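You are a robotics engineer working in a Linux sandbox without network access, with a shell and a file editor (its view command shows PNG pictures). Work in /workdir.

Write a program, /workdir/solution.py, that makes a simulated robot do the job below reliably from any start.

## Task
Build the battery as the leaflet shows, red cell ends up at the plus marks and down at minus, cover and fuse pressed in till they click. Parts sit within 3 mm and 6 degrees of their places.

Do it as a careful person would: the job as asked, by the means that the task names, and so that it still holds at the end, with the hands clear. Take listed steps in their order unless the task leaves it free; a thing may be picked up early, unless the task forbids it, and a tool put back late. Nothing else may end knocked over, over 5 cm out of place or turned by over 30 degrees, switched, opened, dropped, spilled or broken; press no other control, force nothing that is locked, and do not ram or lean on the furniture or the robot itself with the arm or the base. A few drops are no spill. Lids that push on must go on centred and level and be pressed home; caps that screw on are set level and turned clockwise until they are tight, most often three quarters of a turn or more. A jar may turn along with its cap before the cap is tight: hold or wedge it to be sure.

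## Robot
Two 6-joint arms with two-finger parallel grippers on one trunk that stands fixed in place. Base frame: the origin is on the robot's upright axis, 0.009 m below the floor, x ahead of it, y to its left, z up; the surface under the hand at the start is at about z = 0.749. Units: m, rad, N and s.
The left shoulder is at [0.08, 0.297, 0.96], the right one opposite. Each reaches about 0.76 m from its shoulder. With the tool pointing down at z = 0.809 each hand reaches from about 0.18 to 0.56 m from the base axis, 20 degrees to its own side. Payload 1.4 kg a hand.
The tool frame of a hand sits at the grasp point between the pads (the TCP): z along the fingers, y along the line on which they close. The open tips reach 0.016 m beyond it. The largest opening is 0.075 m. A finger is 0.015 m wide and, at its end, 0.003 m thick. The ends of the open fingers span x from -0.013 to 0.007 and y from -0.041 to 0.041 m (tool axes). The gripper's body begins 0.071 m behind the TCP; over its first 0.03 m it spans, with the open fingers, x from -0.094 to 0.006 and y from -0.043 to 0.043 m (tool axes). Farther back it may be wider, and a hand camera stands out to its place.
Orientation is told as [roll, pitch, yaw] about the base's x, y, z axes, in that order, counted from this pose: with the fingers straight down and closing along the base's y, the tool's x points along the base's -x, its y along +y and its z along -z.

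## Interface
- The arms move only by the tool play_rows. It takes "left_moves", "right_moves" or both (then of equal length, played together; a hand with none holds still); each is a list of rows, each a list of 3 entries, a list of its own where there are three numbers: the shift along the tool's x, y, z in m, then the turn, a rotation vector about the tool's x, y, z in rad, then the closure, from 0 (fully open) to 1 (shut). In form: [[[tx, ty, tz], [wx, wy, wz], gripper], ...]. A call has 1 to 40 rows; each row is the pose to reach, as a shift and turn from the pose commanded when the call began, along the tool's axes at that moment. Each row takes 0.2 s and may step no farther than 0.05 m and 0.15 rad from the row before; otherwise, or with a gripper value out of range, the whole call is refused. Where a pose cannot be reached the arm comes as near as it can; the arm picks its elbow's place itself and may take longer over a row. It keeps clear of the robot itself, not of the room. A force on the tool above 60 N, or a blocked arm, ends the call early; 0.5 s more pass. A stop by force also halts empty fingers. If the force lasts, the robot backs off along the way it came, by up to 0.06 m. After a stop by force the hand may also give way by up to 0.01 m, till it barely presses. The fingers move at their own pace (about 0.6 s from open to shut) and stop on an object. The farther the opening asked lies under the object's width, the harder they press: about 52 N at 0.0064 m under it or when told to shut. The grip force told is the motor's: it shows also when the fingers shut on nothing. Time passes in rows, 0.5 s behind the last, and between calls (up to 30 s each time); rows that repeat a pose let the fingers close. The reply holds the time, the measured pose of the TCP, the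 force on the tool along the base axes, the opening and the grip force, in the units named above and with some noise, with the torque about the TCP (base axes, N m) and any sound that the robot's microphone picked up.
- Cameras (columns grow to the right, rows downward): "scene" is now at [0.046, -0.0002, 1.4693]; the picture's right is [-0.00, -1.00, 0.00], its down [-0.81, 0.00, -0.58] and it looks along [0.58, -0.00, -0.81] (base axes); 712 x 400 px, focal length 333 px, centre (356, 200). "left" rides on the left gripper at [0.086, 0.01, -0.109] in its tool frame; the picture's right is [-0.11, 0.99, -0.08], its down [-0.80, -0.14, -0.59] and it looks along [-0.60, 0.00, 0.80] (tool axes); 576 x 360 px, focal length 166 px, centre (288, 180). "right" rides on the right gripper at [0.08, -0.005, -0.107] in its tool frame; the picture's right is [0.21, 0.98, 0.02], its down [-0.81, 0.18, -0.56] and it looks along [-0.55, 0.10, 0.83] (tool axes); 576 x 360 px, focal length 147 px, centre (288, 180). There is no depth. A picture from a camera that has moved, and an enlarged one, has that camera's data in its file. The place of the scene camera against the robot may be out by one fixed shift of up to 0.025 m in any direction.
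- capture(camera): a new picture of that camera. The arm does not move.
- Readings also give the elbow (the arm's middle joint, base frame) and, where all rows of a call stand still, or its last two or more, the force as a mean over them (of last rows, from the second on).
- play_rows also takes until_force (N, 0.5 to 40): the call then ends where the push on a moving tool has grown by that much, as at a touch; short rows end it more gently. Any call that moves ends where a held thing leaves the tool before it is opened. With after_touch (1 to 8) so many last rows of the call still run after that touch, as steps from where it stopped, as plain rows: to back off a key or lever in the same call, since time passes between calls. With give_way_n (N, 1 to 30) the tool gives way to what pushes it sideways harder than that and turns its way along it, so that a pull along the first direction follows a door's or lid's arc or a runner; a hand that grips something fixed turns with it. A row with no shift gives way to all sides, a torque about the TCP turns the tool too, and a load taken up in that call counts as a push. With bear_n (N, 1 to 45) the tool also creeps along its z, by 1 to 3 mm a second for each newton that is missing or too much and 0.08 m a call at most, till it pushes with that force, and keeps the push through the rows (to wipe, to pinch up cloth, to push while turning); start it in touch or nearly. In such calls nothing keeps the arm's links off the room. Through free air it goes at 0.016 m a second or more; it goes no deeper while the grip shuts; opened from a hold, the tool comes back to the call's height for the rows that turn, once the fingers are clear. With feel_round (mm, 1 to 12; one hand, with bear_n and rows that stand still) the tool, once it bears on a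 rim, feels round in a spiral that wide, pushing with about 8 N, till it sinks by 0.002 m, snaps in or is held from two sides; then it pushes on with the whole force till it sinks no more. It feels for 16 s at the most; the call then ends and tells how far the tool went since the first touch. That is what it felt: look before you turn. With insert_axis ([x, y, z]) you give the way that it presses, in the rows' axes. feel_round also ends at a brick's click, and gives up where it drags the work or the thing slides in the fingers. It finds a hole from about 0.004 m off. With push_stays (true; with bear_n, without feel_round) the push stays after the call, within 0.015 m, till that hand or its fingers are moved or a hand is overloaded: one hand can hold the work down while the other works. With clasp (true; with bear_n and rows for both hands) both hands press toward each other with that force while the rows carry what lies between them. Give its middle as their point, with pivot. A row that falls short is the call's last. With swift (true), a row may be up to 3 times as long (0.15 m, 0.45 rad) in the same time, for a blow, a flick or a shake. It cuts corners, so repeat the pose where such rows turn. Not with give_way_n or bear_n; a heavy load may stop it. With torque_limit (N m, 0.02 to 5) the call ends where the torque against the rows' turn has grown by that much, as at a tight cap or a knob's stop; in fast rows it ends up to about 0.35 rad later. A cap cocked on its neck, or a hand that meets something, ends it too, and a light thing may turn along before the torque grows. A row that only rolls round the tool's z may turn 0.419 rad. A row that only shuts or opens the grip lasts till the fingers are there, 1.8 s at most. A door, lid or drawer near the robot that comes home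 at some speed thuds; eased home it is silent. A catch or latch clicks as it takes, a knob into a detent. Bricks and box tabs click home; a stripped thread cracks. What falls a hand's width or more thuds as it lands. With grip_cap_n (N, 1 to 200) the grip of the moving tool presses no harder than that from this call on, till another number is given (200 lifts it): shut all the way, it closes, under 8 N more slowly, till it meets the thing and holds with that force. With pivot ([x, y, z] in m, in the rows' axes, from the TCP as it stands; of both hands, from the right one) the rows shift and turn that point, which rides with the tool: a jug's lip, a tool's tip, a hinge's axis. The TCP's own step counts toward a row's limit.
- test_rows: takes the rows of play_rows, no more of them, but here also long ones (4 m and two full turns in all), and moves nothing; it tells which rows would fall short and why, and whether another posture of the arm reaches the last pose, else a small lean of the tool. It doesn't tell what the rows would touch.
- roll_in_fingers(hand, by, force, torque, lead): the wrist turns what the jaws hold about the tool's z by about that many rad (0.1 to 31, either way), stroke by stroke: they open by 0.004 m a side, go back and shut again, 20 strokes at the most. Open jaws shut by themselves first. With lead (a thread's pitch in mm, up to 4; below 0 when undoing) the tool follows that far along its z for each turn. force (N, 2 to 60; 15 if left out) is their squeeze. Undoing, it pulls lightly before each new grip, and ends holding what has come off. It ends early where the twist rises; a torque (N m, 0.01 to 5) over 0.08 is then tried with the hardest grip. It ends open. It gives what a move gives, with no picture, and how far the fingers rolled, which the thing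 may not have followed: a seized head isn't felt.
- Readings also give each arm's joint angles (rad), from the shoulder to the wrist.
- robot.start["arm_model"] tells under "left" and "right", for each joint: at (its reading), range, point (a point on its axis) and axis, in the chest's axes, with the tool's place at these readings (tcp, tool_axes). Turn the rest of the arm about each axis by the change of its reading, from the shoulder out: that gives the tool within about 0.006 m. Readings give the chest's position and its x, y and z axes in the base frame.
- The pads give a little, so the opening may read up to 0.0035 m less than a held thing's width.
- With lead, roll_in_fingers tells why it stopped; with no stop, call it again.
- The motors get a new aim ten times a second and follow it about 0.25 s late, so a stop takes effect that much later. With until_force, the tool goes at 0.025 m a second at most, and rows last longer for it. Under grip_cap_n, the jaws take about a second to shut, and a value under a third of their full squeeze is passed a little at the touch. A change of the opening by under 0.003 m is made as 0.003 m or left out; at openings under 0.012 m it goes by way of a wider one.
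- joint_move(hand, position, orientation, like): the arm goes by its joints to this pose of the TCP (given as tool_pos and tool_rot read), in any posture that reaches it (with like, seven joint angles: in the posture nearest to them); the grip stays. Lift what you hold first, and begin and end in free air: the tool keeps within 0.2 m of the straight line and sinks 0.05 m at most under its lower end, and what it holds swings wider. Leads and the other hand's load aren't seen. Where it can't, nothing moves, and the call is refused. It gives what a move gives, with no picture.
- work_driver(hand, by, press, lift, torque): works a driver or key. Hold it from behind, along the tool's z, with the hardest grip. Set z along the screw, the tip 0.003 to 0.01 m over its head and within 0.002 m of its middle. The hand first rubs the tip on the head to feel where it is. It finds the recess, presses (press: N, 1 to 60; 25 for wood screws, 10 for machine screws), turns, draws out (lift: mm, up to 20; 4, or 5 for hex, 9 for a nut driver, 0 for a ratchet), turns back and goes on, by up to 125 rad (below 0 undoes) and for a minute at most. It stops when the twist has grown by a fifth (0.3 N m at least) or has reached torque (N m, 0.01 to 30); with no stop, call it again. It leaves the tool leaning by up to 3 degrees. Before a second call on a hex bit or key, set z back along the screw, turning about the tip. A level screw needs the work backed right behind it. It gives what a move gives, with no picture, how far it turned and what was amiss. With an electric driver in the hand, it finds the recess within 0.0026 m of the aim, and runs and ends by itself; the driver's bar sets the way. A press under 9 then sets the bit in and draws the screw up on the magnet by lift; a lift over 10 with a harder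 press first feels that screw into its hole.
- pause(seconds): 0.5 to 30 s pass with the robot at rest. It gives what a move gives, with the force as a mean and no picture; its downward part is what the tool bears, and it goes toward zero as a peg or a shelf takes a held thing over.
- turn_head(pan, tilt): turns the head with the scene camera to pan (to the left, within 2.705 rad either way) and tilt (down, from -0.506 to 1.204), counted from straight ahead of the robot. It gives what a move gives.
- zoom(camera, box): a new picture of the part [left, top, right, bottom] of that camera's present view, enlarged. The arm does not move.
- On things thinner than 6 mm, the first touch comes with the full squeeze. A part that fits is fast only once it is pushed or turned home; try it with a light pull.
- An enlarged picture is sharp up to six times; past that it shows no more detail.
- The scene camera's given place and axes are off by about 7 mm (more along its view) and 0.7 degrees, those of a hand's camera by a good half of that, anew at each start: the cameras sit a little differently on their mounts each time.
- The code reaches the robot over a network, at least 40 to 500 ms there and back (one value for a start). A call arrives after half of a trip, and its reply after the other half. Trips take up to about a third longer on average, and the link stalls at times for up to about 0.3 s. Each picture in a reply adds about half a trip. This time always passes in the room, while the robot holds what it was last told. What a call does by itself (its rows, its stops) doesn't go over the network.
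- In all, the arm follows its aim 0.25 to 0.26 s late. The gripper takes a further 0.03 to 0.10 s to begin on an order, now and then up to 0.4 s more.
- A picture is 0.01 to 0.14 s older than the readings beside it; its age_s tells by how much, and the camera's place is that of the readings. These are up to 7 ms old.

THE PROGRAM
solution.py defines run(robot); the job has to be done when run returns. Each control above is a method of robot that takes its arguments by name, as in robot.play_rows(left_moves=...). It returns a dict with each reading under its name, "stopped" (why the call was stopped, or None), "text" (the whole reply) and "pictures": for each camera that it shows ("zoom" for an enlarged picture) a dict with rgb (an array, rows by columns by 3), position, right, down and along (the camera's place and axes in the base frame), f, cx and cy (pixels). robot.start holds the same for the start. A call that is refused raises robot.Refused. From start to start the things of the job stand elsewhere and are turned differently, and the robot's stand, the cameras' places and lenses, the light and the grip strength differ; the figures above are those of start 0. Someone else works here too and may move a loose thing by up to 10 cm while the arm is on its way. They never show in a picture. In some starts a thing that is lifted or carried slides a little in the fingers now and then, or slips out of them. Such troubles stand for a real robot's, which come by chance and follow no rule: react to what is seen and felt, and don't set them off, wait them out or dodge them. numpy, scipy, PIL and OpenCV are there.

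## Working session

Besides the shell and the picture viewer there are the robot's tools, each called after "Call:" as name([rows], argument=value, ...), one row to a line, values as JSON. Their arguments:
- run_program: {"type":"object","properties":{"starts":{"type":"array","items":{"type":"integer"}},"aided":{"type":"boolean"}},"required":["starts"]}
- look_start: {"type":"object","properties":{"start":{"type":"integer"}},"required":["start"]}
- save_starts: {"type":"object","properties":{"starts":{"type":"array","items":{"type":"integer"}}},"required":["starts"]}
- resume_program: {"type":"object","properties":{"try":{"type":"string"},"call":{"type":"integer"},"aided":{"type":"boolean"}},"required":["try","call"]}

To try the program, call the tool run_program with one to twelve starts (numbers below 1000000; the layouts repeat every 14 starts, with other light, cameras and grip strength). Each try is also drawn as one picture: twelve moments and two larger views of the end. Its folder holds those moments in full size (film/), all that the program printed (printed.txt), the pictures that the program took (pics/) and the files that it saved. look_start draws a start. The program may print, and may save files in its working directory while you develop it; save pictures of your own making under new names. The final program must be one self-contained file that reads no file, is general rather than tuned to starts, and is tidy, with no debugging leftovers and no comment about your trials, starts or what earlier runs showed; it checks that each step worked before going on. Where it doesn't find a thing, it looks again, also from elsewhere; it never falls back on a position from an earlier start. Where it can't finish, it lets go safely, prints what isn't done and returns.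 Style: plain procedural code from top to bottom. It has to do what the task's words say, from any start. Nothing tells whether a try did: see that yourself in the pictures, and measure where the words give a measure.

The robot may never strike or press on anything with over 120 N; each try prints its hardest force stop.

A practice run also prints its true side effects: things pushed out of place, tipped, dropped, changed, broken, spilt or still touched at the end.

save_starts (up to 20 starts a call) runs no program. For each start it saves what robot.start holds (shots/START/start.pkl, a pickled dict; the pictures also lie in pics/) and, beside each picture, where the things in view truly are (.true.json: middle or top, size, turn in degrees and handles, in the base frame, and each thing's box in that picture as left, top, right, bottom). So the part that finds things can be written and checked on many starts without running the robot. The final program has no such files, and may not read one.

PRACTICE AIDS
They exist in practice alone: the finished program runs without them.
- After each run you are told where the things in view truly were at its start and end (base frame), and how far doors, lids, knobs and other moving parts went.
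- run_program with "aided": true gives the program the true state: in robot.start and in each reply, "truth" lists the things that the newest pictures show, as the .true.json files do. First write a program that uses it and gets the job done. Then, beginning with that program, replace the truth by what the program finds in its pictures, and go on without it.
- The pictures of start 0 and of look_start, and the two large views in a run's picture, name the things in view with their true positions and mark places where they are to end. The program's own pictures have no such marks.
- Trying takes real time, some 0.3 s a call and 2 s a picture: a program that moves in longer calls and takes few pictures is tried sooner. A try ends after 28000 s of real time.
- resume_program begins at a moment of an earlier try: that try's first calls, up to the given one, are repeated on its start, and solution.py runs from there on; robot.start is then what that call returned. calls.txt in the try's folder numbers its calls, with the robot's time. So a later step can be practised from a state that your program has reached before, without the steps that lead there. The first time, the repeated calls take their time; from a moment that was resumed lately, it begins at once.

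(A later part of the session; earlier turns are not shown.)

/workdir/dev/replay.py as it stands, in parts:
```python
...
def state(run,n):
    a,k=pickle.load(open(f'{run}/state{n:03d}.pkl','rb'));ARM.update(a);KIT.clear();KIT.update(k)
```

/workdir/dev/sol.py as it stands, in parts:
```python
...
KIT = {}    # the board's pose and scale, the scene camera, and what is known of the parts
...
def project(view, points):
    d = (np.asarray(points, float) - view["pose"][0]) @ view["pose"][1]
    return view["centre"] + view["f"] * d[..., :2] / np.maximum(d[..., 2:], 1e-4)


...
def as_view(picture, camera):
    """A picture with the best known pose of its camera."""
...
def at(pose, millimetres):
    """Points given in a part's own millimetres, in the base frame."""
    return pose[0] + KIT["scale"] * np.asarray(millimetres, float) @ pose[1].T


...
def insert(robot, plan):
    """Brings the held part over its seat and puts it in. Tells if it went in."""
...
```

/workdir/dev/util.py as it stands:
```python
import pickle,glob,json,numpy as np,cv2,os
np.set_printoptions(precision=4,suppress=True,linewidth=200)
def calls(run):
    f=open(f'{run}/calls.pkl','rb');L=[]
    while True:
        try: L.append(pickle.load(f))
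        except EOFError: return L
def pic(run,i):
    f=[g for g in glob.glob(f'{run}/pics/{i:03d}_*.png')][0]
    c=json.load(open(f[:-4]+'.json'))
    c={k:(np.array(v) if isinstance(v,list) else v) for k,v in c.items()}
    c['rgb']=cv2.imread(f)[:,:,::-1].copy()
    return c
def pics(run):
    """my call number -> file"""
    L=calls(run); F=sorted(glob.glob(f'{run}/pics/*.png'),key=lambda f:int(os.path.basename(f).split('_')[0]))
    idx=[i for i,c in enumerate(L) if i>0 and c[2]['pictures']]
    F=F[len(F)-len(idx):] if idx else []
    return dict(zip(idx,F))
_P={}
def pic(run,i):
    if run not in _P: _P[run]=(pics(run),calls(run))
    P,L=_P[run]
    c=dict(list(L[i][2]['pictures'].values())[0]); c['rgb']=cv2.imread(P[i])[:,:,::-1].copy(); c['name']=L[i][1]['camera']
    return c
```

View /workdir/b.png

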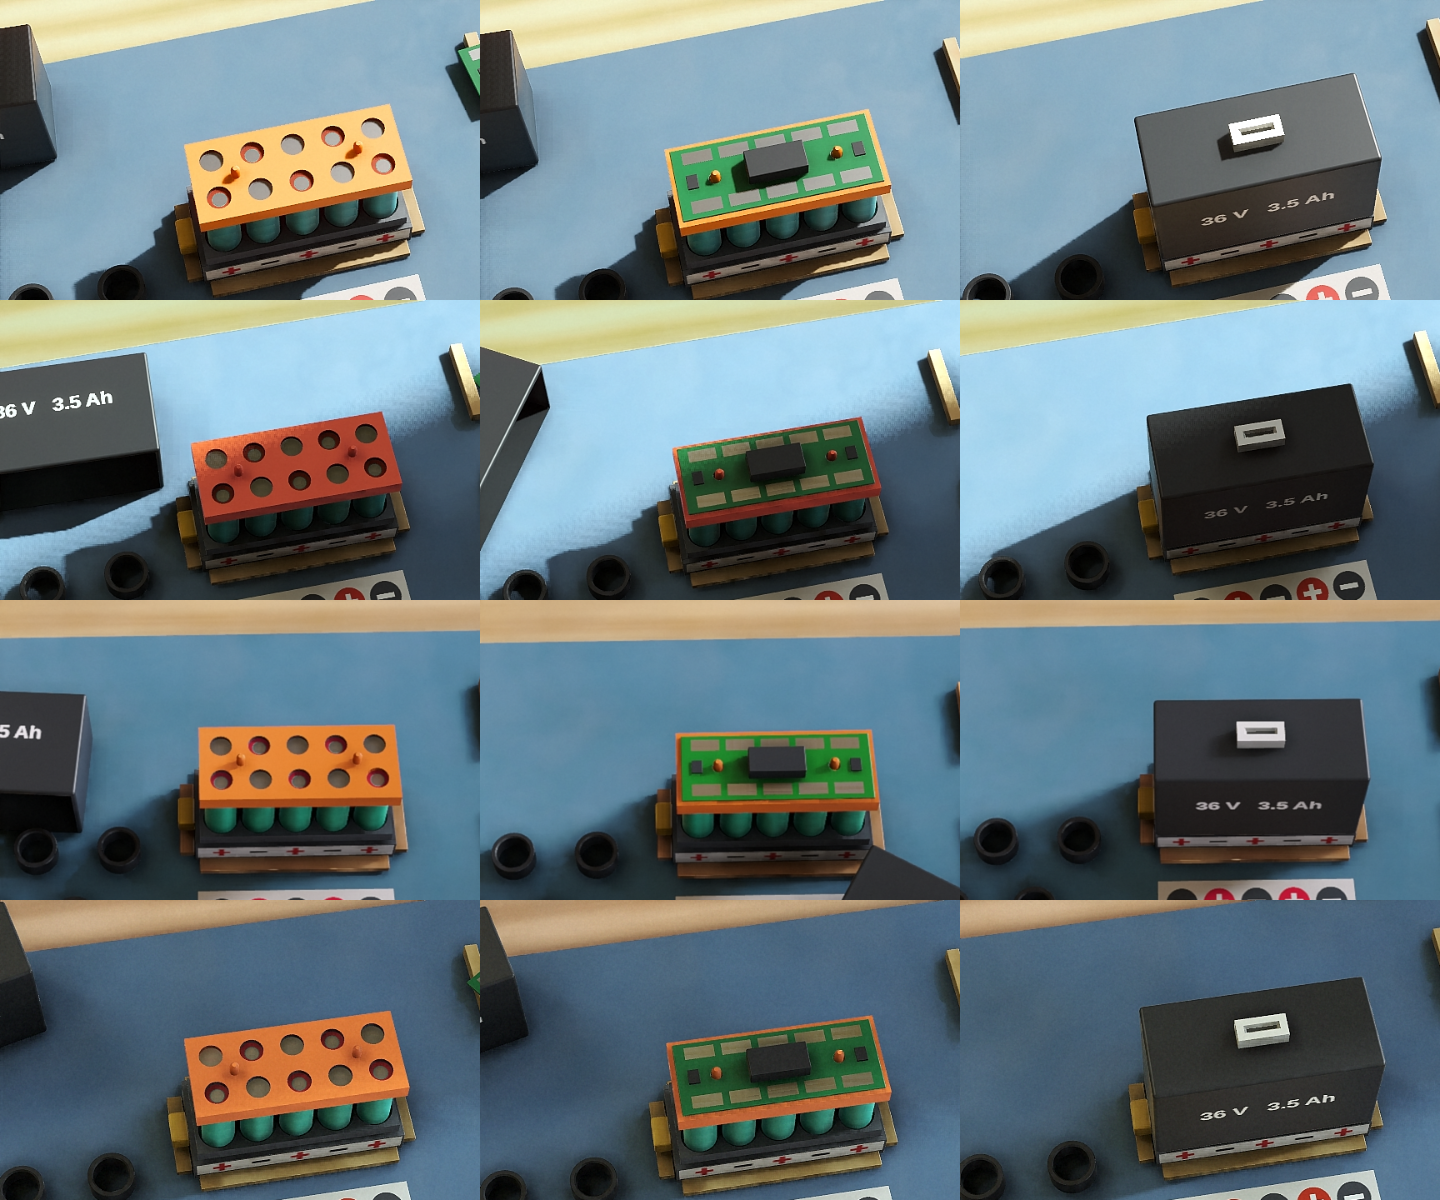

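```bash
cd /workdir && cat build.sh && grep -v "# DEV" src/3_vision.py src/4_calib.py -h
```

```text
#!/bin/bash
# build.sh [extra files]: dev build with logger;  build.sh final: clean build
cd /workdir
cat src/*.py > dev/sol.py
if [ "$1" = final ]; then grep -v '# DEV$' dev/sol.py > solution.py; else cat dev/sol.py "$@" dev/logger.py > solution.py; fi
mkdir -p /tmp/chk && cd /tmp/chk && python3 -c "import runpy; runpy.run_path(\"/workdir/solution.py\")"
# ---------------------------------------------------------------- cameras and edges

def camera_pose(picture):
    axes = np.c_[picture["right"], picture["down"], picture["along"]]
    return np.array(picture["position"], float), Rotation.from_matrix(axes).as_matrix()


def nudged(pose, x):
    """The pose shifted by x[:3] and turned about itself by x[3:6]."""
    return pose[0] + x[:3], turn(x[3:6]) @ pose[1]


def hand_camera(hand, pose):
    return compose(pose, nudged(ARM[hand]["mount"], ARM[hand]["errors"][9:]))


def project(view, points):
    d = (np.asarray(points, float) - view["pose"][0]) @ view["pose"][1]
    return view["centre"] + view["f"] * d[..., :2] / np.maximum(d[..., 2:], 1e-4)


def on_level(view, pixels, z):
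    """Where the rays of these pixels meet the height z."""
    flat = (np.asarray(pixels, float) - view["centre"]) / view["f"]
    rays = np.concatenate([flat, np.ones_like(flat[..., :1])], -1) @ view["pose"][1].T
    return view["pose"][0] + rays * (z - view["pose"][0][2]) / np.minimum(rays[..., 2:], -1e-3)


def as_view(picture, camera):
    """A picture with the best known pose of its camera."""
    view = {"camera": camera, "f": picture["f"], "centre": np.array([picture["cx"], picture["cy"]]),
            "image": cv2.GaussianBlur(picture["rgb"].astype(np.float32), (0, 0), 0.8)}
    if camera == "scene":
        view["pose"] = KIT["camera"]
    else:
        view["q"] = ARM[camera]["q"] = inverse(camera, compose(camera_pose(picture), invert(ARM[camera]["mount"])))
        view["pose"] = hand_camera(camera, true_pose(camera))
    return view


def whole_view(camera, pose=None):
    if camera == "scene":
        return {"pose": KIT["camera"], "f": KIT["f"], "centre": np.array([356.0, 200.0])}
    return {"pose": hand_camera(camera, pose or true_pose(camera)), "f": ARM[camera]["f"], "centre": np.array([288.0, 180.0])}


def look(robot, camera, points):
    """An enlarged picture that holds the given points."""
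    view = whole_view(camera)
    size = 2 * view["centre"]
    pixels = project(view, points)
    half = size / 2 * min(1.0, max(1 / 6, *(np.ptp(pixels, axis=0) / size)))
    middle = np.clip((pixels.min(0) + pixels.max(0)) / 2, half, size - half)
    box = [int(round(c)) for c in (*(middle - half), *(middle + half))]
    return as_view(robot.zoom(camera=camera, box=box)["pictures"]["zoom"], camera)


def look_at(robot, camera, point, detail=2.2):
    """A picture around the point, with about so many pixels to the millimetre."""
    view = whole_view(camera)
    span = view["pose"][1][:, :2] @ view["centre"] / (1000 * detail)
    return look(robot, camera, [point - span, point + span])


def sample(image, pixels):
    grid = (pixels - 0.5).astype(np.float32)
    return cv2.remap(image, grid[..., 0], grid[..., 1], cv2.INTER_LINEAR, borderMode=cv2.BORDER_REPLICATE)


def in_picture(view, pixels, border=2):
    return np.all((pixels > border) & (pixels < np.array(view["image"].shape[1::-1]) - border), axis=-1)


# An outline has a row for each of its points: place, direction (the inside is on its left), and how the
# colour changes from inside to outside (zeros where any change will do).

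def circle(x, y, z, radius, n=16, change=(0, 0, 0)):
    a = (np.arange(n) + 0.5) * 2 * np.pi / n
    return np.c_[x + radius * np.cos(a), y + radius * np.sin(a), np.full(n, z), -np.sin(a), np.cos(a), np.zeros(n),
                 np.tile(change, (n, 1))]


def line(a, b, step=4.0, change=(0, 0, 0)):
    a, b = np.array(a, float), np.array(b, float)
    n = max(2, int(norm(b - a) / step))
    return np.c_[a + np.outer((np.arange(n) + 0.5) / n, b - a), np.tile(np.r_[unit(b - a), change], (n, 1))]


def rectangle(x, y, z, dx, dy, step=4.0, change=(0, 0, 0)):
    c = [(x + dx, y - dy, z), (x + dx, y + dy, z), (x - dx, y + dy, z), (x - dx, y - dy, z)]
    return np.vstack([line(c[i], c[(i + 1) % 4], step, change) for i in range(4)])


def at(pose, millimetres):
    """Points given in a part's own millimetres, in the base frame."""
    return pose[0] + KIT["scale"] * np.asarray(millimetres, float) @ pose[1].T


def within(pose, points):
    """Points of the base frame, in a part's own millimetres."""
    return (points - pose[0]) @ pose[1] / KIT["scale"]


def corners(low, high):
    return np.array(list(itertools.product(*zip(low, high))), float)


def placed(outline, pose):
    return np.c_[at(pose, outline[:, :3]), outline[:, 3:6] @ pose[1].T, outline[:, 6:]]


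def traced(view, outline):
    """The outline in the picture: its pixels, and the directions along it and outward across it."""
    pixels = project(view, outline[:, :3])
    along = project(view, outline[:, :3] + 1e-4 * outline[:, 3:6]) - pixels
    along /= np.linalg.norm(along, axis=1, keepdims=True) + 1e-12
    return pixels, along, np.c_[-along[:, 1], along[:, 0]]


def contrast(view, outline, pixels, across):
    """How plainly, from 0 to 1, the outline's edges show at these pixels."""
    slope = sample(view["image"], pixels + across) - sample(view["image"], pixels - across)
    return np.clip(np.where(outline[:, 6:].any(1), (slope * outline[:, 6:]).sum(-1), np.abs(slope).mean(-1)) / 20, 0, 1)


def best_shift(view, outline, reach):
    """The shift in the picture, within reach, that lays the whole outline best on edges."""
    if len(outline) < 12:
        return np.zeros(2)
    pixels, _, across = traced(view, outline)
    shifts = np.array(list(itertools.product(np.linspace(-reach, reach, 2 * int(reach / 1.35) + 1), repeat=2)))
    scores = contrast(view, outline, pixels + shifts[:, None], 1.5 * across).sum(1)
    return shifts[np.argmax((scores + 3) * (1 - 0.15 * (shifts ** 2).sum(1) / reach ** 2))]


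def find_edges(view, outline, seen, reach):
    """Searches across the outline. Gives the edge pixels, their normals and how well each was seen."""
    pixels, along, across = traced(view, outline)
    if reach > 8:
        pixels, reach = pixels + best_shift(view, outline[seen & in_picture(view, pixels)], reach), 5
    offsets = np.arange(-reach - 1.5, reach + 1.6, 0.5)
    grid = pixels[:, None] + offsets[None, :, None] * across[:, None]
    profile = sum(sample(view["image"], grid + k * along[:, None]) for k in (-1.2, 0, 1.2)) / 3
    slope, offsets, change = profile[:, 2:] - profile[:, :-2], offsets[1:-1], outline[:, 6:9]
    slope = np.where(change.any(1)[:, None], np.einsum("nok,nk->no", slope, change), np.linalg.norm(slope, axis=2) / 1.7)
    peaks = (slope[:, 1:-1] >= slope[:, :-2]) & (slope[:, 1:-1] > slope[:, 2:])
    score = np.sqrt(np.maximum(slope[:, 1:-1] * peaks - 1.0, 0)) * np.exp(-0.5 * (offsets[1:-1] / (0.8 * reach)) ** 2)
    k, i = score.argmax(1) + 1, np.arange(len(outline))
    a, b, c = slope[i, k - 1], slope[i, k], slope[i, k + 1]
    found = offsets[k] + 0.25 * np.clip((a - c) / np.minimum(a - 2 * b + c, -1e-6), -1, 1)
    weight = np.clip((b - 1.5) / 5.0, 0, 1) * (score.max(1) > 0) * in_picture(view, pixels)
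    return pixels + found[:, None] * across, across, weight


def fit_edges(model, spread, reaches=(6, 4, 3, 2), start=None):
    """Finds the x, expected within spread of zero, at which model(x) lies on the pictures' edges.

    model(x) lists (view, outline, which of its points can be seen). Gives x, its covariance, which
    points are in sight and which lie on an edge.
    """
    spread = np.array(spread, float)
    x = np.zeros(len(spread)) if start is None else np.array(start, float)
    for reach in reaches:
        parts = model(x)
        edges = [find_edges(*part, reach) for part in parts]
        shown = np.concatenate([seen & in_picture(view, project(view, outline[:, :3])) for view, outline, seen in parts])
        weight = np.concatenate([e[2] for e in edges]) * shown

        def misses(y):
            return np.concatenate([((project(view, outline[:, :3]) - e[0]) * e[1]).sum(1)
                                   for (view, outline, _), e in zip(model(y), edges)])

        miss = misses(x)
        J = np.stack([(misses(x + d) - miss) / 1e-3 for d in np.diag(spread * 1e-3)], 1)
        step = np.zeros(len(x))
        for width in (1.2, 0.8, 0.5, 0.4, 0.4):
            w = weight / (1 + ((miss + J @ step) / (width * reach)) ** 2) ** 2
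            H = J.T @ (J * w[:, None]) + np.eye(len(x))
            step = -np.linalg.solve(H, J.T @ (w * miss) + x / spread)
        x = x + step * spread
    hits = (np.abs(miss + J @ step) < 0.5 * reach) & (weight > 0.2)
    return x, np.linalg.inv(H) * np.outer(spread, spread), shown, hits


# ---------------------------------------------------------------- the kit board and the calibration

POCKETS = [(u, v) for u in (11, -11) for v in (44, 22, 0, -22, -44)]
LABEL_U, BASE_TOP = -72.2, 26.0
BRIGHTER, DARKER = (0.33, 0.33, 0.33), (-0.33, -0.33, -0.33)
LABEL = np.vstack([circle(LABEL_U + u, v + 0.3, 0.7, 9.18, 16, (0, 1, 0)) for u, v in POCKETS]
                  + [rectangle(LABEL_U, 0.3, 0.7, 25.1, 58.1, 5, (-1, 0, 0))])
POCKET_RIMS = np.vstack([circle(u, v, BASE_TOP, 10.1, 16, BRIGHTER) for u, v in POCKETS])
BASE_EDGE = rectangle(0, 0, BASE_TOP, 23.6, 56.7, 4, DARKER)
FRONT_EDGE = line((-140.2, 300, 0.4), (-140.2, -300, 0.4), 10, (0, 0, -1))
FAR_EDGES = np.array([point for point in rectangle(0, 0, 0.4, 138.6, 299.25, 10, (0.7, 0, -0.7)) if point[0] > -138])


def landmarks(view):
    """The board's outlines. Of the pockets' rims only the near halves are sharp; the far ones show a chamfer."""
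    near = np.cross(within(KIT["board"], view["pose"][0]) - POCKET_RIMS[:, :3], POCKET_RIMS[:, 3:6])[:, 2] > 0
    return np.vstack([LABEL, POCKET_RIMS[near], BASE_EDGE, FRONT_EDGE] + [FAR_EDGES] * (view["camera"] == "scene"))


def edge_directions(image, faint):
    slopes = np.dstack(np.gradient(cv2.GaussianBlur(image.astype(np.float32), (0, 0), 0.7)))
    return slopes / (np.linalg.norm(slopes, axis=2, keepdims=True) + faint)


def label_guesses(view, board, reach, turns):
    """Where the label may be within reach (mm) of its place on the given board, here or elsewhere: pixels of its corners."""
    u, v = np.meshgrid(np.arange(-reach - 36, reach + 37, 2.0), np.arange(-reach - 70, reach + 71, 2.0), indexing="ij")
    whiteness = cv2.GaussianBlur(view["image"].min(2), (0, 0), 0.8)
    flat = edge_directions(sample(whiteness, project(view, at(board, np.stack([u + LABEL_U, v, 0 * u], -1)))), 4.0)
    a, b = np.meshgrid(np.arange(-36, 37, 2.0), np.arange(-70, 71, 2.0), indexing="ij")
    guesses = []
    for size, angle in itertools.product((0.88, 0.92, 0.96, 1.0, 1.04, 1.08, 1.12), turns):
        s, t = (a * np.cos(angle) + b * np.sin(angle)) / size, (b * np.cos(angle) - a * np.sin(angle)) / size
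        white = (np.abs(s) < 25) & (np.abs(t) < 58)
        for pu, pv in POCKETS:
            white &= np.hypot(s - pu, t - pv) > 9.2
        scores = cv2.matchTemplate(flat, edge_directions(white, 0.15), cv2.TM_CCORR)
        for _ in range(2):
            _, score, _, (j, i) = cv2.minMaxLoc(scores)
            cv2.circle(scores, (j, i), 25, 0, -1)
            middle = np.array([u[i, 0] + 36 + LABEL_U, v[0, j] + 70, 0])
            guesses.append((score / size, middle + size * corners((-25, -58, 0), (25, 58, 0)) @ rz(angle).T))
    guesses = [points for score, points in sorted(guesses, key=lambda g: -g[0]) if score > 0]
    elsewhere = [points for points in guesses if norm((points - guesses[0]).mean(0)) > 50]
    return [project(view, at(board, points)) for points in guesses[:3] + elsewhere[:2]]


def locate_camera(view, reach):
    """The camera's pose against the board, from a guess within reach (mm): (pose, covariance, share of edges met)."""
    spread = np.array([0.02] * 3 + [0.1] * 3)
    board = KIT["board"]
    label, outline = at(board, corners((LABEL_U - 25, -58, 0), (LABEL_U + 25, 58, 0))), placed(landmarks(view), board)

    def fit(start, reaches):
        x, cover, shown, hits = fit_edges(lambda x: [(dict(view, pose=nudged(view["pose"], x)), outline, seen)],
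                                          3 * spread, reaches, start)
        return x, cover, hits.sum() / max(shown.sum(), 150)

    fits, nearby = [], project(view, label) + best_shift(view, outline[::2], 0.03 * view["f"])
    for pixels in label_guesses(view, board, reach, np.radians(np.arange(-12, 13, 3))) + [nearby]:
        x = least_squares(lambda x: np.r_[(project(dict(view, pose=nudged(view["pose"], x)), label) - pixels).ravel() / 6,
                                          x / spread], np.zeros(6)).x
        pose, hand = nudged(view["pose"], x), view["camera"]
        fingers = hand_solids(hand, compose(pose, invert(ARM[hand]["mount"])))[:-1] if hand in ARM else []
        seen = ~hidden(pose[0], outline[:, :3], solids_of(others(None)) + fingers)
        x = fit(x, (8, 6, 4, 3))[0]
        column = np.r_[22 * KIT["scale"] * board[1][:, 1], 0, 0, 0]
        fits += [fit(x + k * column, (4, 3, 2, 2)) for k in range(-2, 3)]
        if max(f[2] for f in fits) > 0.7:
            break
    x, cover, share = max(fits, key=lambda f: f[2])
    return nudged(view["pose"], x), cover, share


def slid(pose, x):
    """The pose shifted by x[:2] and turned by x[2] on the level."""
    return pose[0] + [x[0], x[1], 0], rz(x[2]) @ pose[1]


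def put_board(board):
    """Notes that the board now lies at this pose, and with it all that is on it."""
    change = compose(board, invert(KIT["board"]))
    for part in others(None):
        if on_board(middle_of(part)):
            part["pose"] = compose(change, part["pose"])
    KIT["board"] = board


def find_board(robot):
    """Looks for the board where it is thought to be, then anywhere in front of the robot, and sets the scene camera by it."""
    level, guesses = KIT["board"][0][2], [KIT["board"]]
    ahead = np.array([0.5, -0.05, level]), np.eye(3)
    view = look(robot, "scene", at(ahead, corners((-270, -420, 0), (270, 380, 0))))
    for pixels in label_guesses(view, ahead, 260, np.radians(np.arange(-24, 25, 4))):
        points = on_level(view, pixels, level)
        R = rz(heading(points[2] - points[0]) - np.pi / 2)
        guesses.append((at((points.mean(0), R), (-LABEL_U, 0, 0)), R))
    for rough in guesses:
        put_board(rough)
        camera, _, share = locate_camera(view, 30) if in_picture(view, project(view, rough[0])) else (None, None, 0)
        if share > 0.65:
            p, R = compose(view["pose"], compose(invert(camera), rough))
            put_board((on_level(view, project(view, p), level), rz(heading(R[:, 0]))))
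            KIT["camera"] = compose(KIT["board"], compose(invert(rough), camera))
            return True
        put_board(guesses[0])
    return False


FINGER_END = np.array([0.005, 0.001, 0.0153])
# The likely sizes of an arm's errors: its joints' zeros, a shift of its readings, and the shift and turn of its camera.
ARM_SPREAD = np.array([0.004, 0.001, 0.0015, 0.045, 0.025, 0.055] + [0.0015, 0.002, 0.0007] + [0.003] * 3 + [0.007] * 3)
# Poses of the left hand from which its camera sees the label: place, bearing, lean and roll.
LABEL_VIEWS = [((0.34, 0.2, 0.92), -1.0, 0.0, 0.0), ((0.35, 0.05, 0.92), -0.7, 0.3, 0.6), ((0.46, -0.06, 0.93), -0.7, 0.6, 0.9),
               ((0.46, 0.08, 0.93), -1.3, 0.6, 0.0), ((0.42, 0.15, 1.05), -0.4, 0.5, 0.0)]
JOINT_SCATTER = np.array([0.001, 0.001, 0.001, 0.002, 0.003, 0.003])


def sight_fingertips(view, hand):
    """Notes the directions in which the hand's camera sees the ends of its own fingers."""
    arm, pose = ARM[hand], true_pose(hand)
    shade = 2 * view["image"][..., 0] - view["image"][..., 2]
    pixels = np.stack(np.indices(shade.shape)[::-1], -1) + 0.5
    for side in (-1, 1):
        end = (FINGER_END + [0, arm["width"] / 2, 0]) * [1, side, 1]
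        tip, behind = project(view, [pose[0] + pose[1] @ end, pose[0] + pose[1] @ (end - [0.002, -0.002 * side, 0.02])])
        near = np.linalg.norm(pixels - tip, axis=-1) < 0.09 * view["f"]
        dark = pixels[near & (shade < np.percentile(shade[near], (5, 50)).mean())]
        depth = (dark - tip) @ unit(tip - behind)
        if len(dark) > 30 and depth.max() < 0.075 * view["f"]:
            arm["tips"].append((end, (dark[depth > depth.max() - 0.006 * view["f"]].mean(0) - view["centre"]) / view["f"]))


def sight_label(view, reach):
    """Notes where the hand's camera was against the board at the joint angles of this picture. Tells if that was seen."""
    hand = view["camera"]
    pose, cover, share = locate_camera(dict(view, pose=hand_camera(hand, true_pose(hand, view["q"]))), reach)
    if share > 0.55:
        ARM[hand]["sightings"].append({"q": view["q"], "pose": pose, "cover": cover, "board": KIT["board"]})
    return share > 0.55


def calibrate():
    """Fits the board's size and places, the joints' errors and the cameras' mounts to all that was sighted."""
    sightings, now = [(hand, seen) for hand, arm in ARM.items() for seen in arm["sightings"]], KIT["board"]
    spread = np.r_[0.05, [0.03] * 7, ARM_SPREAD, ARM_SPREAD]
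    weights = []
    for hand, seen in sightings:
        J = jacobian(hand, seen["q"], ARM[hand]["mount"][0]) * JOINT_SCATTER
        weights.append(np.linalg.inv(np.linalg.cholesky(2 * seen["cover"] + J @ J.T)))

    def corrected(pose, board, x):
        """x begins with the changes of size and height, and of the board's present and earlier place."""
        dx, dy, angle = x[2:5] if board is now else x[5:8]
        return board[0] + [dx, dy, x[1]] + (1 + x[0]) * rz(angle) @ (pose[0] - board[0]), rz(angle) @ pose[1]

    def misses(y):
        x, out = y * spread, []
        own = dict(zip(ARM, x[8:].reshape(2, -1)))
        mounts = {hand: nudged(arm["mount"], own[hand][9:]) for hand, arm in ARM.items()}
        for (hand, seen), W in zip(sightings, weights):
            a = compose(link_pose(hand, seen["q"], own[hand]), mounts[hand])
            b = corrected(seen["pose"], seen["board"], x)
            out.append(W @ np.r_[a[0] - b[0], turn_vector(a[1] @ b[1].T)])
        out += [(project({"pose": mounts[hand], "f": 1, "centre": 0}, end) - seen) / 0.002 for hand in ARM for end, seen in ARM[hand]["tips"]]
        return np.concatenate(out + [y])

    y = np.zeros(len(spread))
    for _ in sightings:
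        y = least_squares(misses, least_squares(misses, y, loss="soft_l1", f_scale=4).x, loss="cauchy", f_scale=4).x
        errors = np.linalg.norm(misses(y)[:6 * len(sightings)].reshape(-1, 6), axis=1)
        if errors.max() < 14:
            break
        weights[errors.argmax()] *= 0
    x = y * spread
    for part in others(None):
        part["pose"] = corrected(part["pose"], now, x)
    for (hand, arm), own in zip(ARM.items(), x[8:].reshape(2, -1)):
        kept = [dict(seen, pose=corrected(seen["pose"], seen["board"], x), board=corrected(seen["board"], seen["board"], x))
                for (whose, seen), W in zip(sightings, weights) if whose == hand and W.any()]
        arm.update(errors=own, local=np.zeros(6), sightings=kept)
    KIT.update(board=corrected(now, now, x), camera=corrected(KIT["camera"], now, x), scale=KIT["scale"] * (1 + x[0]))


def sight_board(robot):
    """Shows the label to each hand's camera from several poses, and calibrates. Tells if it was seen often enough."""
    along, views = np.array([0.4, 0.6, 0.0]) * (KIT["board"][0] - [0.58, 0.0, 0.0]), []
    for hand, side in SIDE.items():
        routes = []
        for place, bearing, lean, roll in LABEL_VIEWS:
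            poses = [(np.multiply(place, (1, side, 1)) + share * along, tool_axes(side * bearing, lean, side * roll))
                     for share in (1.0, 0.7, 0.4, 0.0)]
            routes += [[motor_angles(hand, pose)] for pose in poses if reachable(hand, pose)][:1]
        for route in routes + [[rest_angles(hand)]]:
            glide(robot, {hand: route})
            views.append(look(robot, hand, at(KIT["board"], corners((-130, -100, 0), (60, 100, 0)))))
    earlier = {hand: arm["sightings"] for hand, arm in ARM.items()}
    for reach in (90, 40):
        for hand, arm in ARM.items():
            arm["sightings"] = list(earlier[hand])
        seen = [sight_label(view, reach) for view in views]
        calibrate()
        if all(seen):
            break
    return all(len(arm["sightings"]) >= 4 for arm in ARM.values())


def sight_fingers(robot):
    """Shows each hand's camera its fingers over the bare table."""
    glide(robot, {hand: [motor_angles(hand, (np.array([0.24, 0.27 * side, 0.88]), DOWN))] for hand, side in SIDE.items()})
    for hand, opening in itertools.product(SIDE, (0.02, FULL_OPENING)):
        set_opening(robot, hand, opening)
        p, R = true_pose(hand)
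        sight_fingertips(look(robot, hand, p + corners((0, -0.06, -0.01), (0, 0.06, 0.02)) @ R.T), hand)
    glide(robot, {hand: [rest_angles(hand)] for hand in SIDE})
```

```bash
cd /workdir && grep -v "# DEV" src/6_find.py -h; ./lg.sh 063_start242 712 730
```

```text
# ---------------------------------------------------------------- finding and measuring the parts

FLAT, ON_SIDE, ON_END, UPSIDE_DOWN = np.eye(3), ry(np.pi / 2), rx(np.pi / 2), ry(np.pi)
FACES = {"cell": [FLAT, UPSIDE_DOWN, ON_SIDE], "spacer": [FLAT, UPSIDE_DOWN, ry(2.85)], "contact board": [FLAT, UPSIDE_DOWN],
         "cover": [FLAT, ON_SIDE, ON_END, UPSIDE_DOWN, ry(2.77)], "fuse": [ON_SIDE, UPSIDE_DOWN, FLAT, ON_END]}
ON_RAILS = ("spacer", "contact board")
SEARCH = {"cell": (4, 2.0, 26), "spacer": (14, 2.2, 46), "contact board": (20, 2.2, 42), "cover": (18, 3.0, 63),
          "fuse": (4, 1.0, 7)}    # the size of the patch of colour, and the step and span of the search around it
SEARCH_ORDER = [("spacer", 2), ("contact board", 2), ("cell", 8), ("cover", 8), ("spacer", 10), ("contact board", 10),
                ("fuse", 12)]    # with the number of places to try
LYING = (0.003, 0.003, 0.0003, 0.01, 0.01, 0.08)    # how far a part may be from where it is thought to be
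PROPPED = (0.004, 0.004, 0.003, 0.06, 0.06, 0.08)
STANDING_PROUD = (0.0007, 0.0007, 0.006, 0.02, 0.02, 0.015)
ASKEW = (0.004, 0.004, 0.004, 0.15, 0.15, 0.15)
IN_FINGERS = (0.003, 0.0006, 0.003, 0.015, 0.08, 0.015)
HEAD_SWAY = np.array([0.0005] * 3 + [0.001] * 3)
JOINT_SWAY = np.array([0.003, 0.003, 0.004, 0.006, 0.006, 0.006])


def screens(view, parts):
    return fixtures(sunk=1.5) + solids_of(parts) + [solid for hand in ARM for solid in arm_solids(hand, view["camera"])]


def visible_outline(view, part):
    outline = part_outline(part, within(part["pose"], view["pose"][0]))
    return outline, ~hidden(view["pose"][0], at(part["pose"], outline[:, :3]), screens(view, others(part) + [part]))


def visible_marks(view, part=None):
    """The outlines by which a camera is set right: the board's landmarks, and the spacer or cover once it is on."""
    eye = view["pose"][0]
    outline = np.vstack([placed(landmarks(view), KIT["board"])]
                        + [placed(part_outline(top, within(top["pose"], eye)), top["pose"]) for top in built("cover") or built("spacer")])
    return outline, ~hidden(eye, outline[:, :3], screens(view, others(part) + [part] * bool(part)))


def fit_part(views, part, spread, reaches=(6, 4, 3, 2), slack=False, holder=None):
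    """Fits the part's pose to the pictures; pose and spread are in the base frame, or in that of the hand that holds it.

    With slack, the cameras are set right as well. Gives the pose, the corrections of the arms' joints, and the
    numbers of the part's outline points that were met and missed. The holder's own camera doesn't judge the distance.
    """
    pieces = []
    for k, view in enumerate(views):
        pieces += [(k, True, *visible_outline(view, part))] + ([(k, False, *visible_marks(view, part))] if slack else [])
    grip = holder and compose(invert(true_pose(holder)), part["pose"])

    def model(x):
        pose, moved, farther = nudged(part["pose"], x), list(views), np.zeros((len(views), 3))
        for k, y in enumerate(x[7:].reshape(-1, 6)):
            camera = views[k]["camera"]
            if camera == "scene":
                moved[k] = dict(views[k], pose=nudged(views[k]["pose"], y))
                continue
            tool = true_pose(camera, views[k]["q"] + y)
            moved[k] = dict(views[k], pose=hand_camera(camera, tool))
            if camera == holder:
                pose = compose(tool, compose((x[:3], turn(x[3:6])), grip))
                farther[k] = x[6] * unit(middle_of(part) - views[k]["pose"][0])
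        return [(moved[k], placed(outline, shifted(pose, farther[k])) if own else outline, seen) for k, own, outline, seen in pieces]

    sways = [HEAD_SWAY if view["camera"] == "scene" else JOINT_SWAY for view in views if slack]
    x, _, shown, hits = fit_edges(model, np.concatenate([spread, [0.01], *sways]), reaches)
    own = np.concatenate([np.full(len(outline), own) for _, own, outline, _ in pieces])
    pose = compose((x[:3], turn(x[3:6])), grip) if holder else nudged(part["pose"], x)
    corrections = {view["camera"]: y for view, y in zip(views, x[7:].reshape(-1, 6)) if view["camera"] in ARM}
    return pose, corrections, (hits & own).sum(), (shown & own & ~hits).sum()


def likeness(colours, kind):
    """How much these colours are like that of this kind of part."""
    r, g, b = np.moveaxis(colours + 12, -1, 0)
    if kind == "cell":
        return np.minimum((g - r) / (g + r), 0.5) * (b - r > 0.4 * (g - r)) * (b - r < 1.45 * (g - r))
    if kind == "cover":
        return -np.log(np.clip(colours.max(-1), 40, 150)) - 3 * np.minimum(abs(b - r) / (b + r), 0.17)
    if kind == "contact board":
        return np.maximum((g - np.maximum(r, b)) / (g + b), -0.03)
    return (r - g) / (r + g) if kind == "spacer" else (b - g) / (b + g + 60)


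def usual_likeness(view, solid, kind, percentile=60):
    """The likeness of the colour that prevails where the solid is seen."""
    colours = view["image"][covered(view, [solid], 0)]
    return np.percentile(likeness(colours[::1 + len(colours) // 2000], kind), percentile) if len(colours) else 0.0


def board_blueness(views, camera):
    return usual_likeness(next(view for view in views if view["camera"] == camera), at(KIT["board"], BOARD), "fuse")


def covered(view, solids, margin):
    """The pixels that these solids take up."""
    mask = np.zeros(view["image"].shape[:2], np.uint8)
    for solid in solids:
        cv2.fillConvexPoly(mask, cv2.convexHull(np.clip(project(view, solid), -9999, 9999).astype(np.int32)), 1)
    return cv2.dilate(mask, np.ones((2 * margin + 1,) * 2, np.uint8)) > 0


def likely_places(views, kind, size, height):
    """A grid at this height (mm) over board and table: its points, and how each stands out in the kind's colour."""
    u, v = np.meshgrid(np.arange(-300, 420, 2.0), np.arange(-540, 600, 2.0))
    points = at(KIT["board"], np.stack([u, v, 0 * u], -1))
    points[..., 2] = floor_height(points) + height * KIT["scale"]
    in_reach = np.any([np.linalg.norm(points - shoulder(hand), axis=-1) < 0.68 for hand in SIDE], 0) & (points[..., 0] > 0.15)
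    odds = np.where(on_board(points, 15), 1.0, 0.6 * in_reach)
    values = []
    for view in views:
        blur = size * KIT["scale"] * view["f"] / norm(view["pose"][0] - KIT["board"][0])
        image = likeness(view["image"], kind)
        if kind == "fuse":
            image = np.maximum(image - float(board_blueness(views, view["camera"])), 0)
        else:
            hands = [solid for hand in ARM for solid in hand_solids(hand, true_pose(hand)) if view["camera"] == "scene"]
            image[covered(view, fixtures()[:2] * (kind != "cell") + solids_of(others(None)) + hands, 3)] = np.median(image)
        image = cv2.GaussianBlur(image, (0, 0), blur)
        background = cv2.morphologyEx(image, cv2.MORPH_OPEN, np.ones((2 * int(4 * blur) + 1,) * 2, np.uint8))
        if kind == "fuse":    # large blue things lie on the table
            background += 5 * cv2.GaussianBlur(image * ~covered(view, [at(KIT["board"], BOARD)], 0), (0, 0), 6 * blur)
        image -= background
        pixels = project(view, points)
        values.append(sample(image, pixels) * in_picture(view, pixels, 3 * blur))
    return points.reshape(-1, 3), (odds * np.max(values, 0)).ravel()


def try_poses(view, part, places, face, step):
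    """The part in its likeliest poses with its middle at one of the places, on this face and turned any way."""
    middle = SOLIDS[part["kind"]][0].mean(0)
    eye, found = view["pose"][0], []
    turns = np.radians(np.arange(0, 360 if abs(face[2, 2]) < 0.99 else 5 if part["kind"] == "cell" else 180, 5))
    for R in [rz(angle) @ face for angle in turns]:
        pose = at((places.mean(0), R), -middle), R
        outline = placed(part_outline(dict(part, pose=pose), within(pose, eye)), pose)
        outline = outline[~hidden(eye, outline[:, :3], solids_of([dict(part, pose=pose)]))][::2]
        across = np.cross(outline[:, 3:6], unit(eye - pose[0]))
        across *= 0.7 * step * KIT["scale"] / (np.linalg.norm(across, axis=1, keepdims=True) + 1e-9)
        across = project(view, outline[:, :3] + across) - project(view, outline[:, :3])
        pixels = project(view, outline[:, :3] + (places - places.mean(0))[:, None])
        scores = (contrast(view, outline, pixels, across) - 0.3).sum(1)
        if part["kind"] == "cover":    # a crowd of cells has as many edges, but nothing dark between them
            scores += 30 * likeness(sample(view["image"], 0.7 * pixels[:, ::3] + 0.3 * pixels.mean(1, keepdims=True)), "cover").mean(1)
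        found.append((scores.max(), shifted(pose, places[scores.argmax()] - places.mean(0))))
    poses = [pose for _, pose in sorted(found, key=lambda f: -f[0])]
    return [dict(part, pose=pose) for pose in poses[:3] + [pose for pose in poses if pose[1][:, 2] @ poses[0][1][:, 2] < -0.8][:1]]


def flipped(part):
    return part["kind"] not in ("cell", "fuse") and part["pose"][1][2, 2] < -0.5


def spread_of(part):
    return PROPPED if part["kind"] in ON_RAILS or part.get("propped") else LYING


def laid_flat(part):
    """The pose of the part lying squarely on what is under it."""
    kind, R, middle = part["kind"], part["pose"][1], middle_of(part)
    up = R[:, np.abs(R[2]).argmax()] if kind != "cell" or abs(R[2, 2]) > 0.7 else unit(UP - R[2, 2] * R[:, 2])
    R = turn(np.cross(up * np.sign(up[2]), UP)) @ R
    middle[2] = floor_height(middle, kind == "cell" and abs(R[2, 2]) > 0.7) + resting_height(kind, R) * KIT["scale"]
    return at((middle, R), -SOLIDS[kind][0].mean(0)), R


def has_its_colour(views, part):
    """The fuse is bluer than all around it, the cover darker than what is lit beside it, the contact board's back all green."""
    kind, middle = part["kind"], middle_of(part)
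    view, square = best_view(views, middle), corners((-1, -1, 0), (1, 1, 0))
    own = usual_likeness(view, solids_of([part])[0], kind)
    if kind == "fuse":
        ring = middle + circle(0, 0, 0, 0.022, 40)[None, :, :3]
        paler = likeness(sample(view["image"], project(view, ring)), kind) < np.where(on_board(ring, 10), own - 0.03, own / 4)
        return own > 0.04 + board_blueness(views, view["camera"]) and np.mean(paler & in_picture(view, project(view, ring))) > 0.85
    if kind == "contact board" and flipped(part):
        return usual_likeness(view, solids_of([part])[1], kind, 30) > 0.6 * own > 0
    return kind != "cover" or own > 0.15 + usual_likeness(view, middle + 0.09 * square, kind, 20)


def showing(views, point):
    """The views that have the point in their picture, the nearest first."""
    return sorted((view for view in views if in_picture(view, project(view, point))), key=lambda view: norm(view["pose"][0] - point))


def checked(views, part, sides=()):
    """The part with its pose refined from above and also scored from the side, or None if it is not there."""
    spread = spread_of(part)
    if spread is LYING:
        part["pose"] = laid_flat(part)
    view = best_view(views, part["pose"][0])
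    pose, _, met, missed = fit_part([view], part, spread, (5, 4, 3, 3))
    body, ray = at(pose, SOLIDS[part["kind"]][0]), view["pose"][0] - pose[0]
    sunk = (KIT["board"][0][2] - body[on_board(body), 2]).max(initial=0) * (spread is PROPPED)
    part["pose"] = pose = shifted(pose, min(sunk, 0.004) * ray / ray[2])
    least = max(55 if part["kind"] == "cover" else 20, (4 if part["kind"] in ON_RAILS else 1.7) * missed)
    if met < least or not has_its_colour(views, part):
        return None
    spine = np.outer(np.arange(-27, 28, 6), UP)
    if any(cdist(at(pose, spine), at(other["pose"], spine)).min() < 0.009 for other in others(part) if other["kind"] == part["kind"]):
        return None
    sides = showing(sides, middle_of(part))
    more = fit_part(sides[:1], part, spread, (9, 4, 3, 3))[2:] if sides and part["kind"] != "cell" else (0, 0)
    part.update(met=met + more[0], missed=missed + more[1])
    return part


def resting_height(kind, R):
    """How high (mm) the middle of the part's main body is when it lies turned so."""
    heights = [(solid @ R.T)[:, 2] for solid in SOLIDS[kind]]
    return heights[0].mean() - np.concatenate(heights).min()


def best_view(views, point):
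    return min(views, key=lambda view: np.sum((project(view, point) / view["image"].shape[1::-1] - 0.5) ** 4))


def find_part(views, sides, kind, tries):
    """One more part of this kind than those that are known, or None."""
    size, step, span = SEARCH[kind]
    level = resting_height(kind, FACES[kind][0])
    points, values = likely_places(views, kind, size, level)
    u, v = np.meshgrid(*[np.arange(-span, span, step)] * 2)
    found = []
    for _ in range(tries):
        peak = points[values.argmax()]
        values[np.abs(points - peak)[:, :2].max(1) < span * KIT["scale"]] = 0
        view = best_view(views, peak)
        for rank, face in enumerate(FACES[kind]):
            height = resting_height(kind, face) + (6 if kind in ON_RAILS and face is FLAT else 0)
            places = on_level(view, project(view, peak), peak[2] + (height - level) * KIT["scale"])
            places = places + np.c_[u.ravel(), v.ravel(), 0 * u.ravel()] * KIT["scale"]
            places[:, 2] = floor_height(places, kind == "cell" and face is not ON_SIDE) + height * KIT["scale"]
            guess = {"kind": kind, "doubt": 15 * rank if kind == "fuse" else 30 * (kind != "cell" and face[2, 2] < -0.5),
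                     "propped": 0.5 < abs(face[2, 2]) < 0.99}
            found += [checked(views, part, sides) for part in try_poses(view, guess, places, face, step)]
            best = max(filter(None, found), key=lambda part: part["met"] - 2 * part["missed"] - part["doubt"], default=None)
            sure = best is not None and best["met"] > (2.5 if kind == "cell" else 4) * best["missed"]
            if sure and kind == "cell" and face is UPSIDE_DOWN:
                break
        if sure:
            break
    return best


def find_prop(views, part):
    """A lying cell may rest on something with one end or both. That shows only from the side. Tells if it is a cell at all."""
    ends, eye, fits = at(part["pose"], [-32 * UP, 32 * UP]), views[0]["pose"][0], []
    for rises in [*itertools.product((0, 12, 24), repeat=2), (0, 38), (38, 0)]:
        a, b = ends + (eye - ends) * (0.001 * np.array(rises) / (eye - ends)[:, 2])[:, None]
        across = unit(np.cross(UP, b - a))
        part["pose"] = (a + b) / 2, np.c_[np.cross(across, unit(b - a)), across, unit(b - a)]
        pose, _, met, missed = fit_part(views, part, PROPPED if any(rises) else LYING, (8, 4, 3, 3))
        fits.append(((met - missed) / (met + missed + 20) - 0.08 * any(rises), pose, any(rises)))
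    score, part["pose"], part["propped"] = max(fits, key=lambda fit: fit[0])
    return score > -0.1


def forget(part):
    for name in ("loose", "built"):
        KIT[name] = [other for other in KIT[name] if other is not part]


def missing(kind):
    return sum(part["kind"] == kind for part in others(None)) < (len(POCKETS) if kind == "cell" else 1)


def align_board(view):
    """Follows a small shift of the board in a picture from the head. Tells if its landmarks were met."""
    outline = landmarks(view)
    seen = visible_marks(view)[1][:len(outline)]
    x, _, shown, hits = fit_edges(lambda x: [(view, placed(outline, slid(KIT["board"], x)), seen)], (0.003, 0.003, 0.01), (10, 4, 3, 2))
    put_board(slid(KIT["board"], x))
    return hits.sum() > 0.55 * shown.sum()


def correct_arm(view, correction):
    hand = view["camera"]
    ARM[hand]["local"] = ARM[hand]["local"] + correction
    view["pose"] = hand_camera(hand, true_pose(hand, view["q"]))


def align_hand(view, parts=()):
    """Sets a hand's camera right by what it sees of the board and of these parts, if that is enough."""
    pieces = [visible_marks(view)]
    for part in parts:
        outline, seen = visible_outline(view, part)
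        pieces.append((placed(outline, part["pose"]), seen))
    hand, (outline, seen), fits = view["camera"], map(np.concatenate, zip(*pieces)), []
    if (seen & in_picture(view, project(view, outline[:, :3]))).sum() < 50:
        return
    for reach in (0.03, 0.1):
        x, _, shown, hits = fit_edges(lambda x: [(dict(view, pose=hand_camera(hand, true_pose(hand, view["q"] + x))), outline, seen)],
                                      2 * JOINT_SWAY, (np.clip(reach * view["f"], 9, 60), 7, 4, 3, 2))
        fits.append((hits.sum() * (1 - reach), x))
        if hits.sum() > 0.8 * shown.sum():
            break
    correct_arm(view, max(fits, key=lambda fit: fit[0])[1])


def survey(robot, wide):
    """Pictures from the head of the board and its surroundings, or, if wide, of all the table within reach."""
    tiles = [(0, 0), (0, 215), (0, -215)] + wide * [(u, v) for u in (0, 250) for v in range(-430, 431, 215) if u or abs(v) > 215]
    views = [look(robot, "scene", at(KIT["board"], corners((u - 240, v - 150, 0), (u + 190, v + 150, 0)))) for u, v in tiles]
    return views if align_board(views[0]) else None


def side_views(robot):
    """Pictures of the board from the resting hands."""
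    views = [look(robot, hand, at(KIT["board"], [(u, side * v, z) for u in (-120, 140) for v in (0, 270) for z in (0, 70)]))
             for hand, side in SIDE.items()]
    for view in views:
        align_hand(view)
    return views


def seek_missing(views, sides, searches=SEARCH_ORDER):
    for kind, tries in searches:
        while missing(kind):
            part = find_part(views, sides, kind, tries)
            if part is None:
                break
            lying = kind == "cell" and abs(part["pose"][1][2, 2]) < 0.7
            if lying and not find_prop([best_view(views, middle_of(part)), *showing(sides, middle_of(part))], part):
                break
            KIT["loose"].append(part)


def take_stock(robot, wide=False):
    """Brings the list of loose parts up to date: the known ones are checked, the missing ones sought."""
    views = survey(robot, wide) or (find_board(robot) and survey(robot, wide))
    if not views:
        return False
    for part in list(KIT["loose"]):
        if checked(views, part) is None:
            forget(part)
    if any(map(missing, SOLIDS)):
        sides = side_views(robot) + KIT.pop("near_views", [])
        seek_missing(views, sides)
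        seek_missing(sides, views, SEARCH_ORDER[-1:])
    return True


[716] press 5 [-0.6 -0.7 0.3] [ 0.9 -1.4 3. ] 0.0101
[717] press 10 [-0.6 -1.4 1.5] [-0.3 0.1 5.4] 0.0101
[718] press 15 [-1.1 -2. 3.3] [-0.3 0.7 11.1] 0.0101
[719] press 20 [-1.1 -2. 4.6] [-0.3 -0.2 16.6] 0.0101
[720] press 25 [-0.9 -1.7 6.1] [ 0.5 0. 22.6] 0.0101
[721] press 30 [-0.8 -3. 8.7] [-2.4 1.6 27.1] 0.0101
[722] TEXT heard: snap
[722] A move was stopped: stopped in row 3 (left hand): the force on the tool passed its limit at 60 N (the readings are from after the stop); the commanded pose is now t
[724] pressed 35 1 -1.0
```

```bash
cd /workdir && cat > dev/t_leaf2.py <<'E'
import sys,glob,re; sys.path.insert(0,'/workdir/dev')
from replay import *
ims=[]
for run in sorted(glob.glob('/workdir/runs/063_*')+glob.glob('/workdir/runs/058_*')):
    st=sorted(glob.glob(run+'/state*.pkl'))[0]; state(run,int(st[-7:-4]))
    L=calls(run); i=[k for k,c in enumerate(L) if c[0]=='capture'][0]
    v=as_view(pic(run,i),'scene'); v['image']=pic(run,i)['rgb'].astype(np.float32)
    c=project(v,at(KIT['board'],[(230,60,110)]))[0].astype(int)
    im=np.pad(v['image'],((100,100),(100,100),(0,0)))[c[1]+100-75:c[1]+100+55,c[0]+100-95:c[0]+100+115]
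    ims.append(cv2.resize(im[:,:,::-1],None,fx=2,fy=2,interpolation=cv2.INTER_CUBIC).clip(0,255).astype(np.uint8))
cv2.imwrite('/workdir/b.png',np.vstack([np.hstack(ims[i:i+4]) for i in range(0,24,4)]))
E
python3 dev/t_leaf2.py
```

```text
(no output)
```

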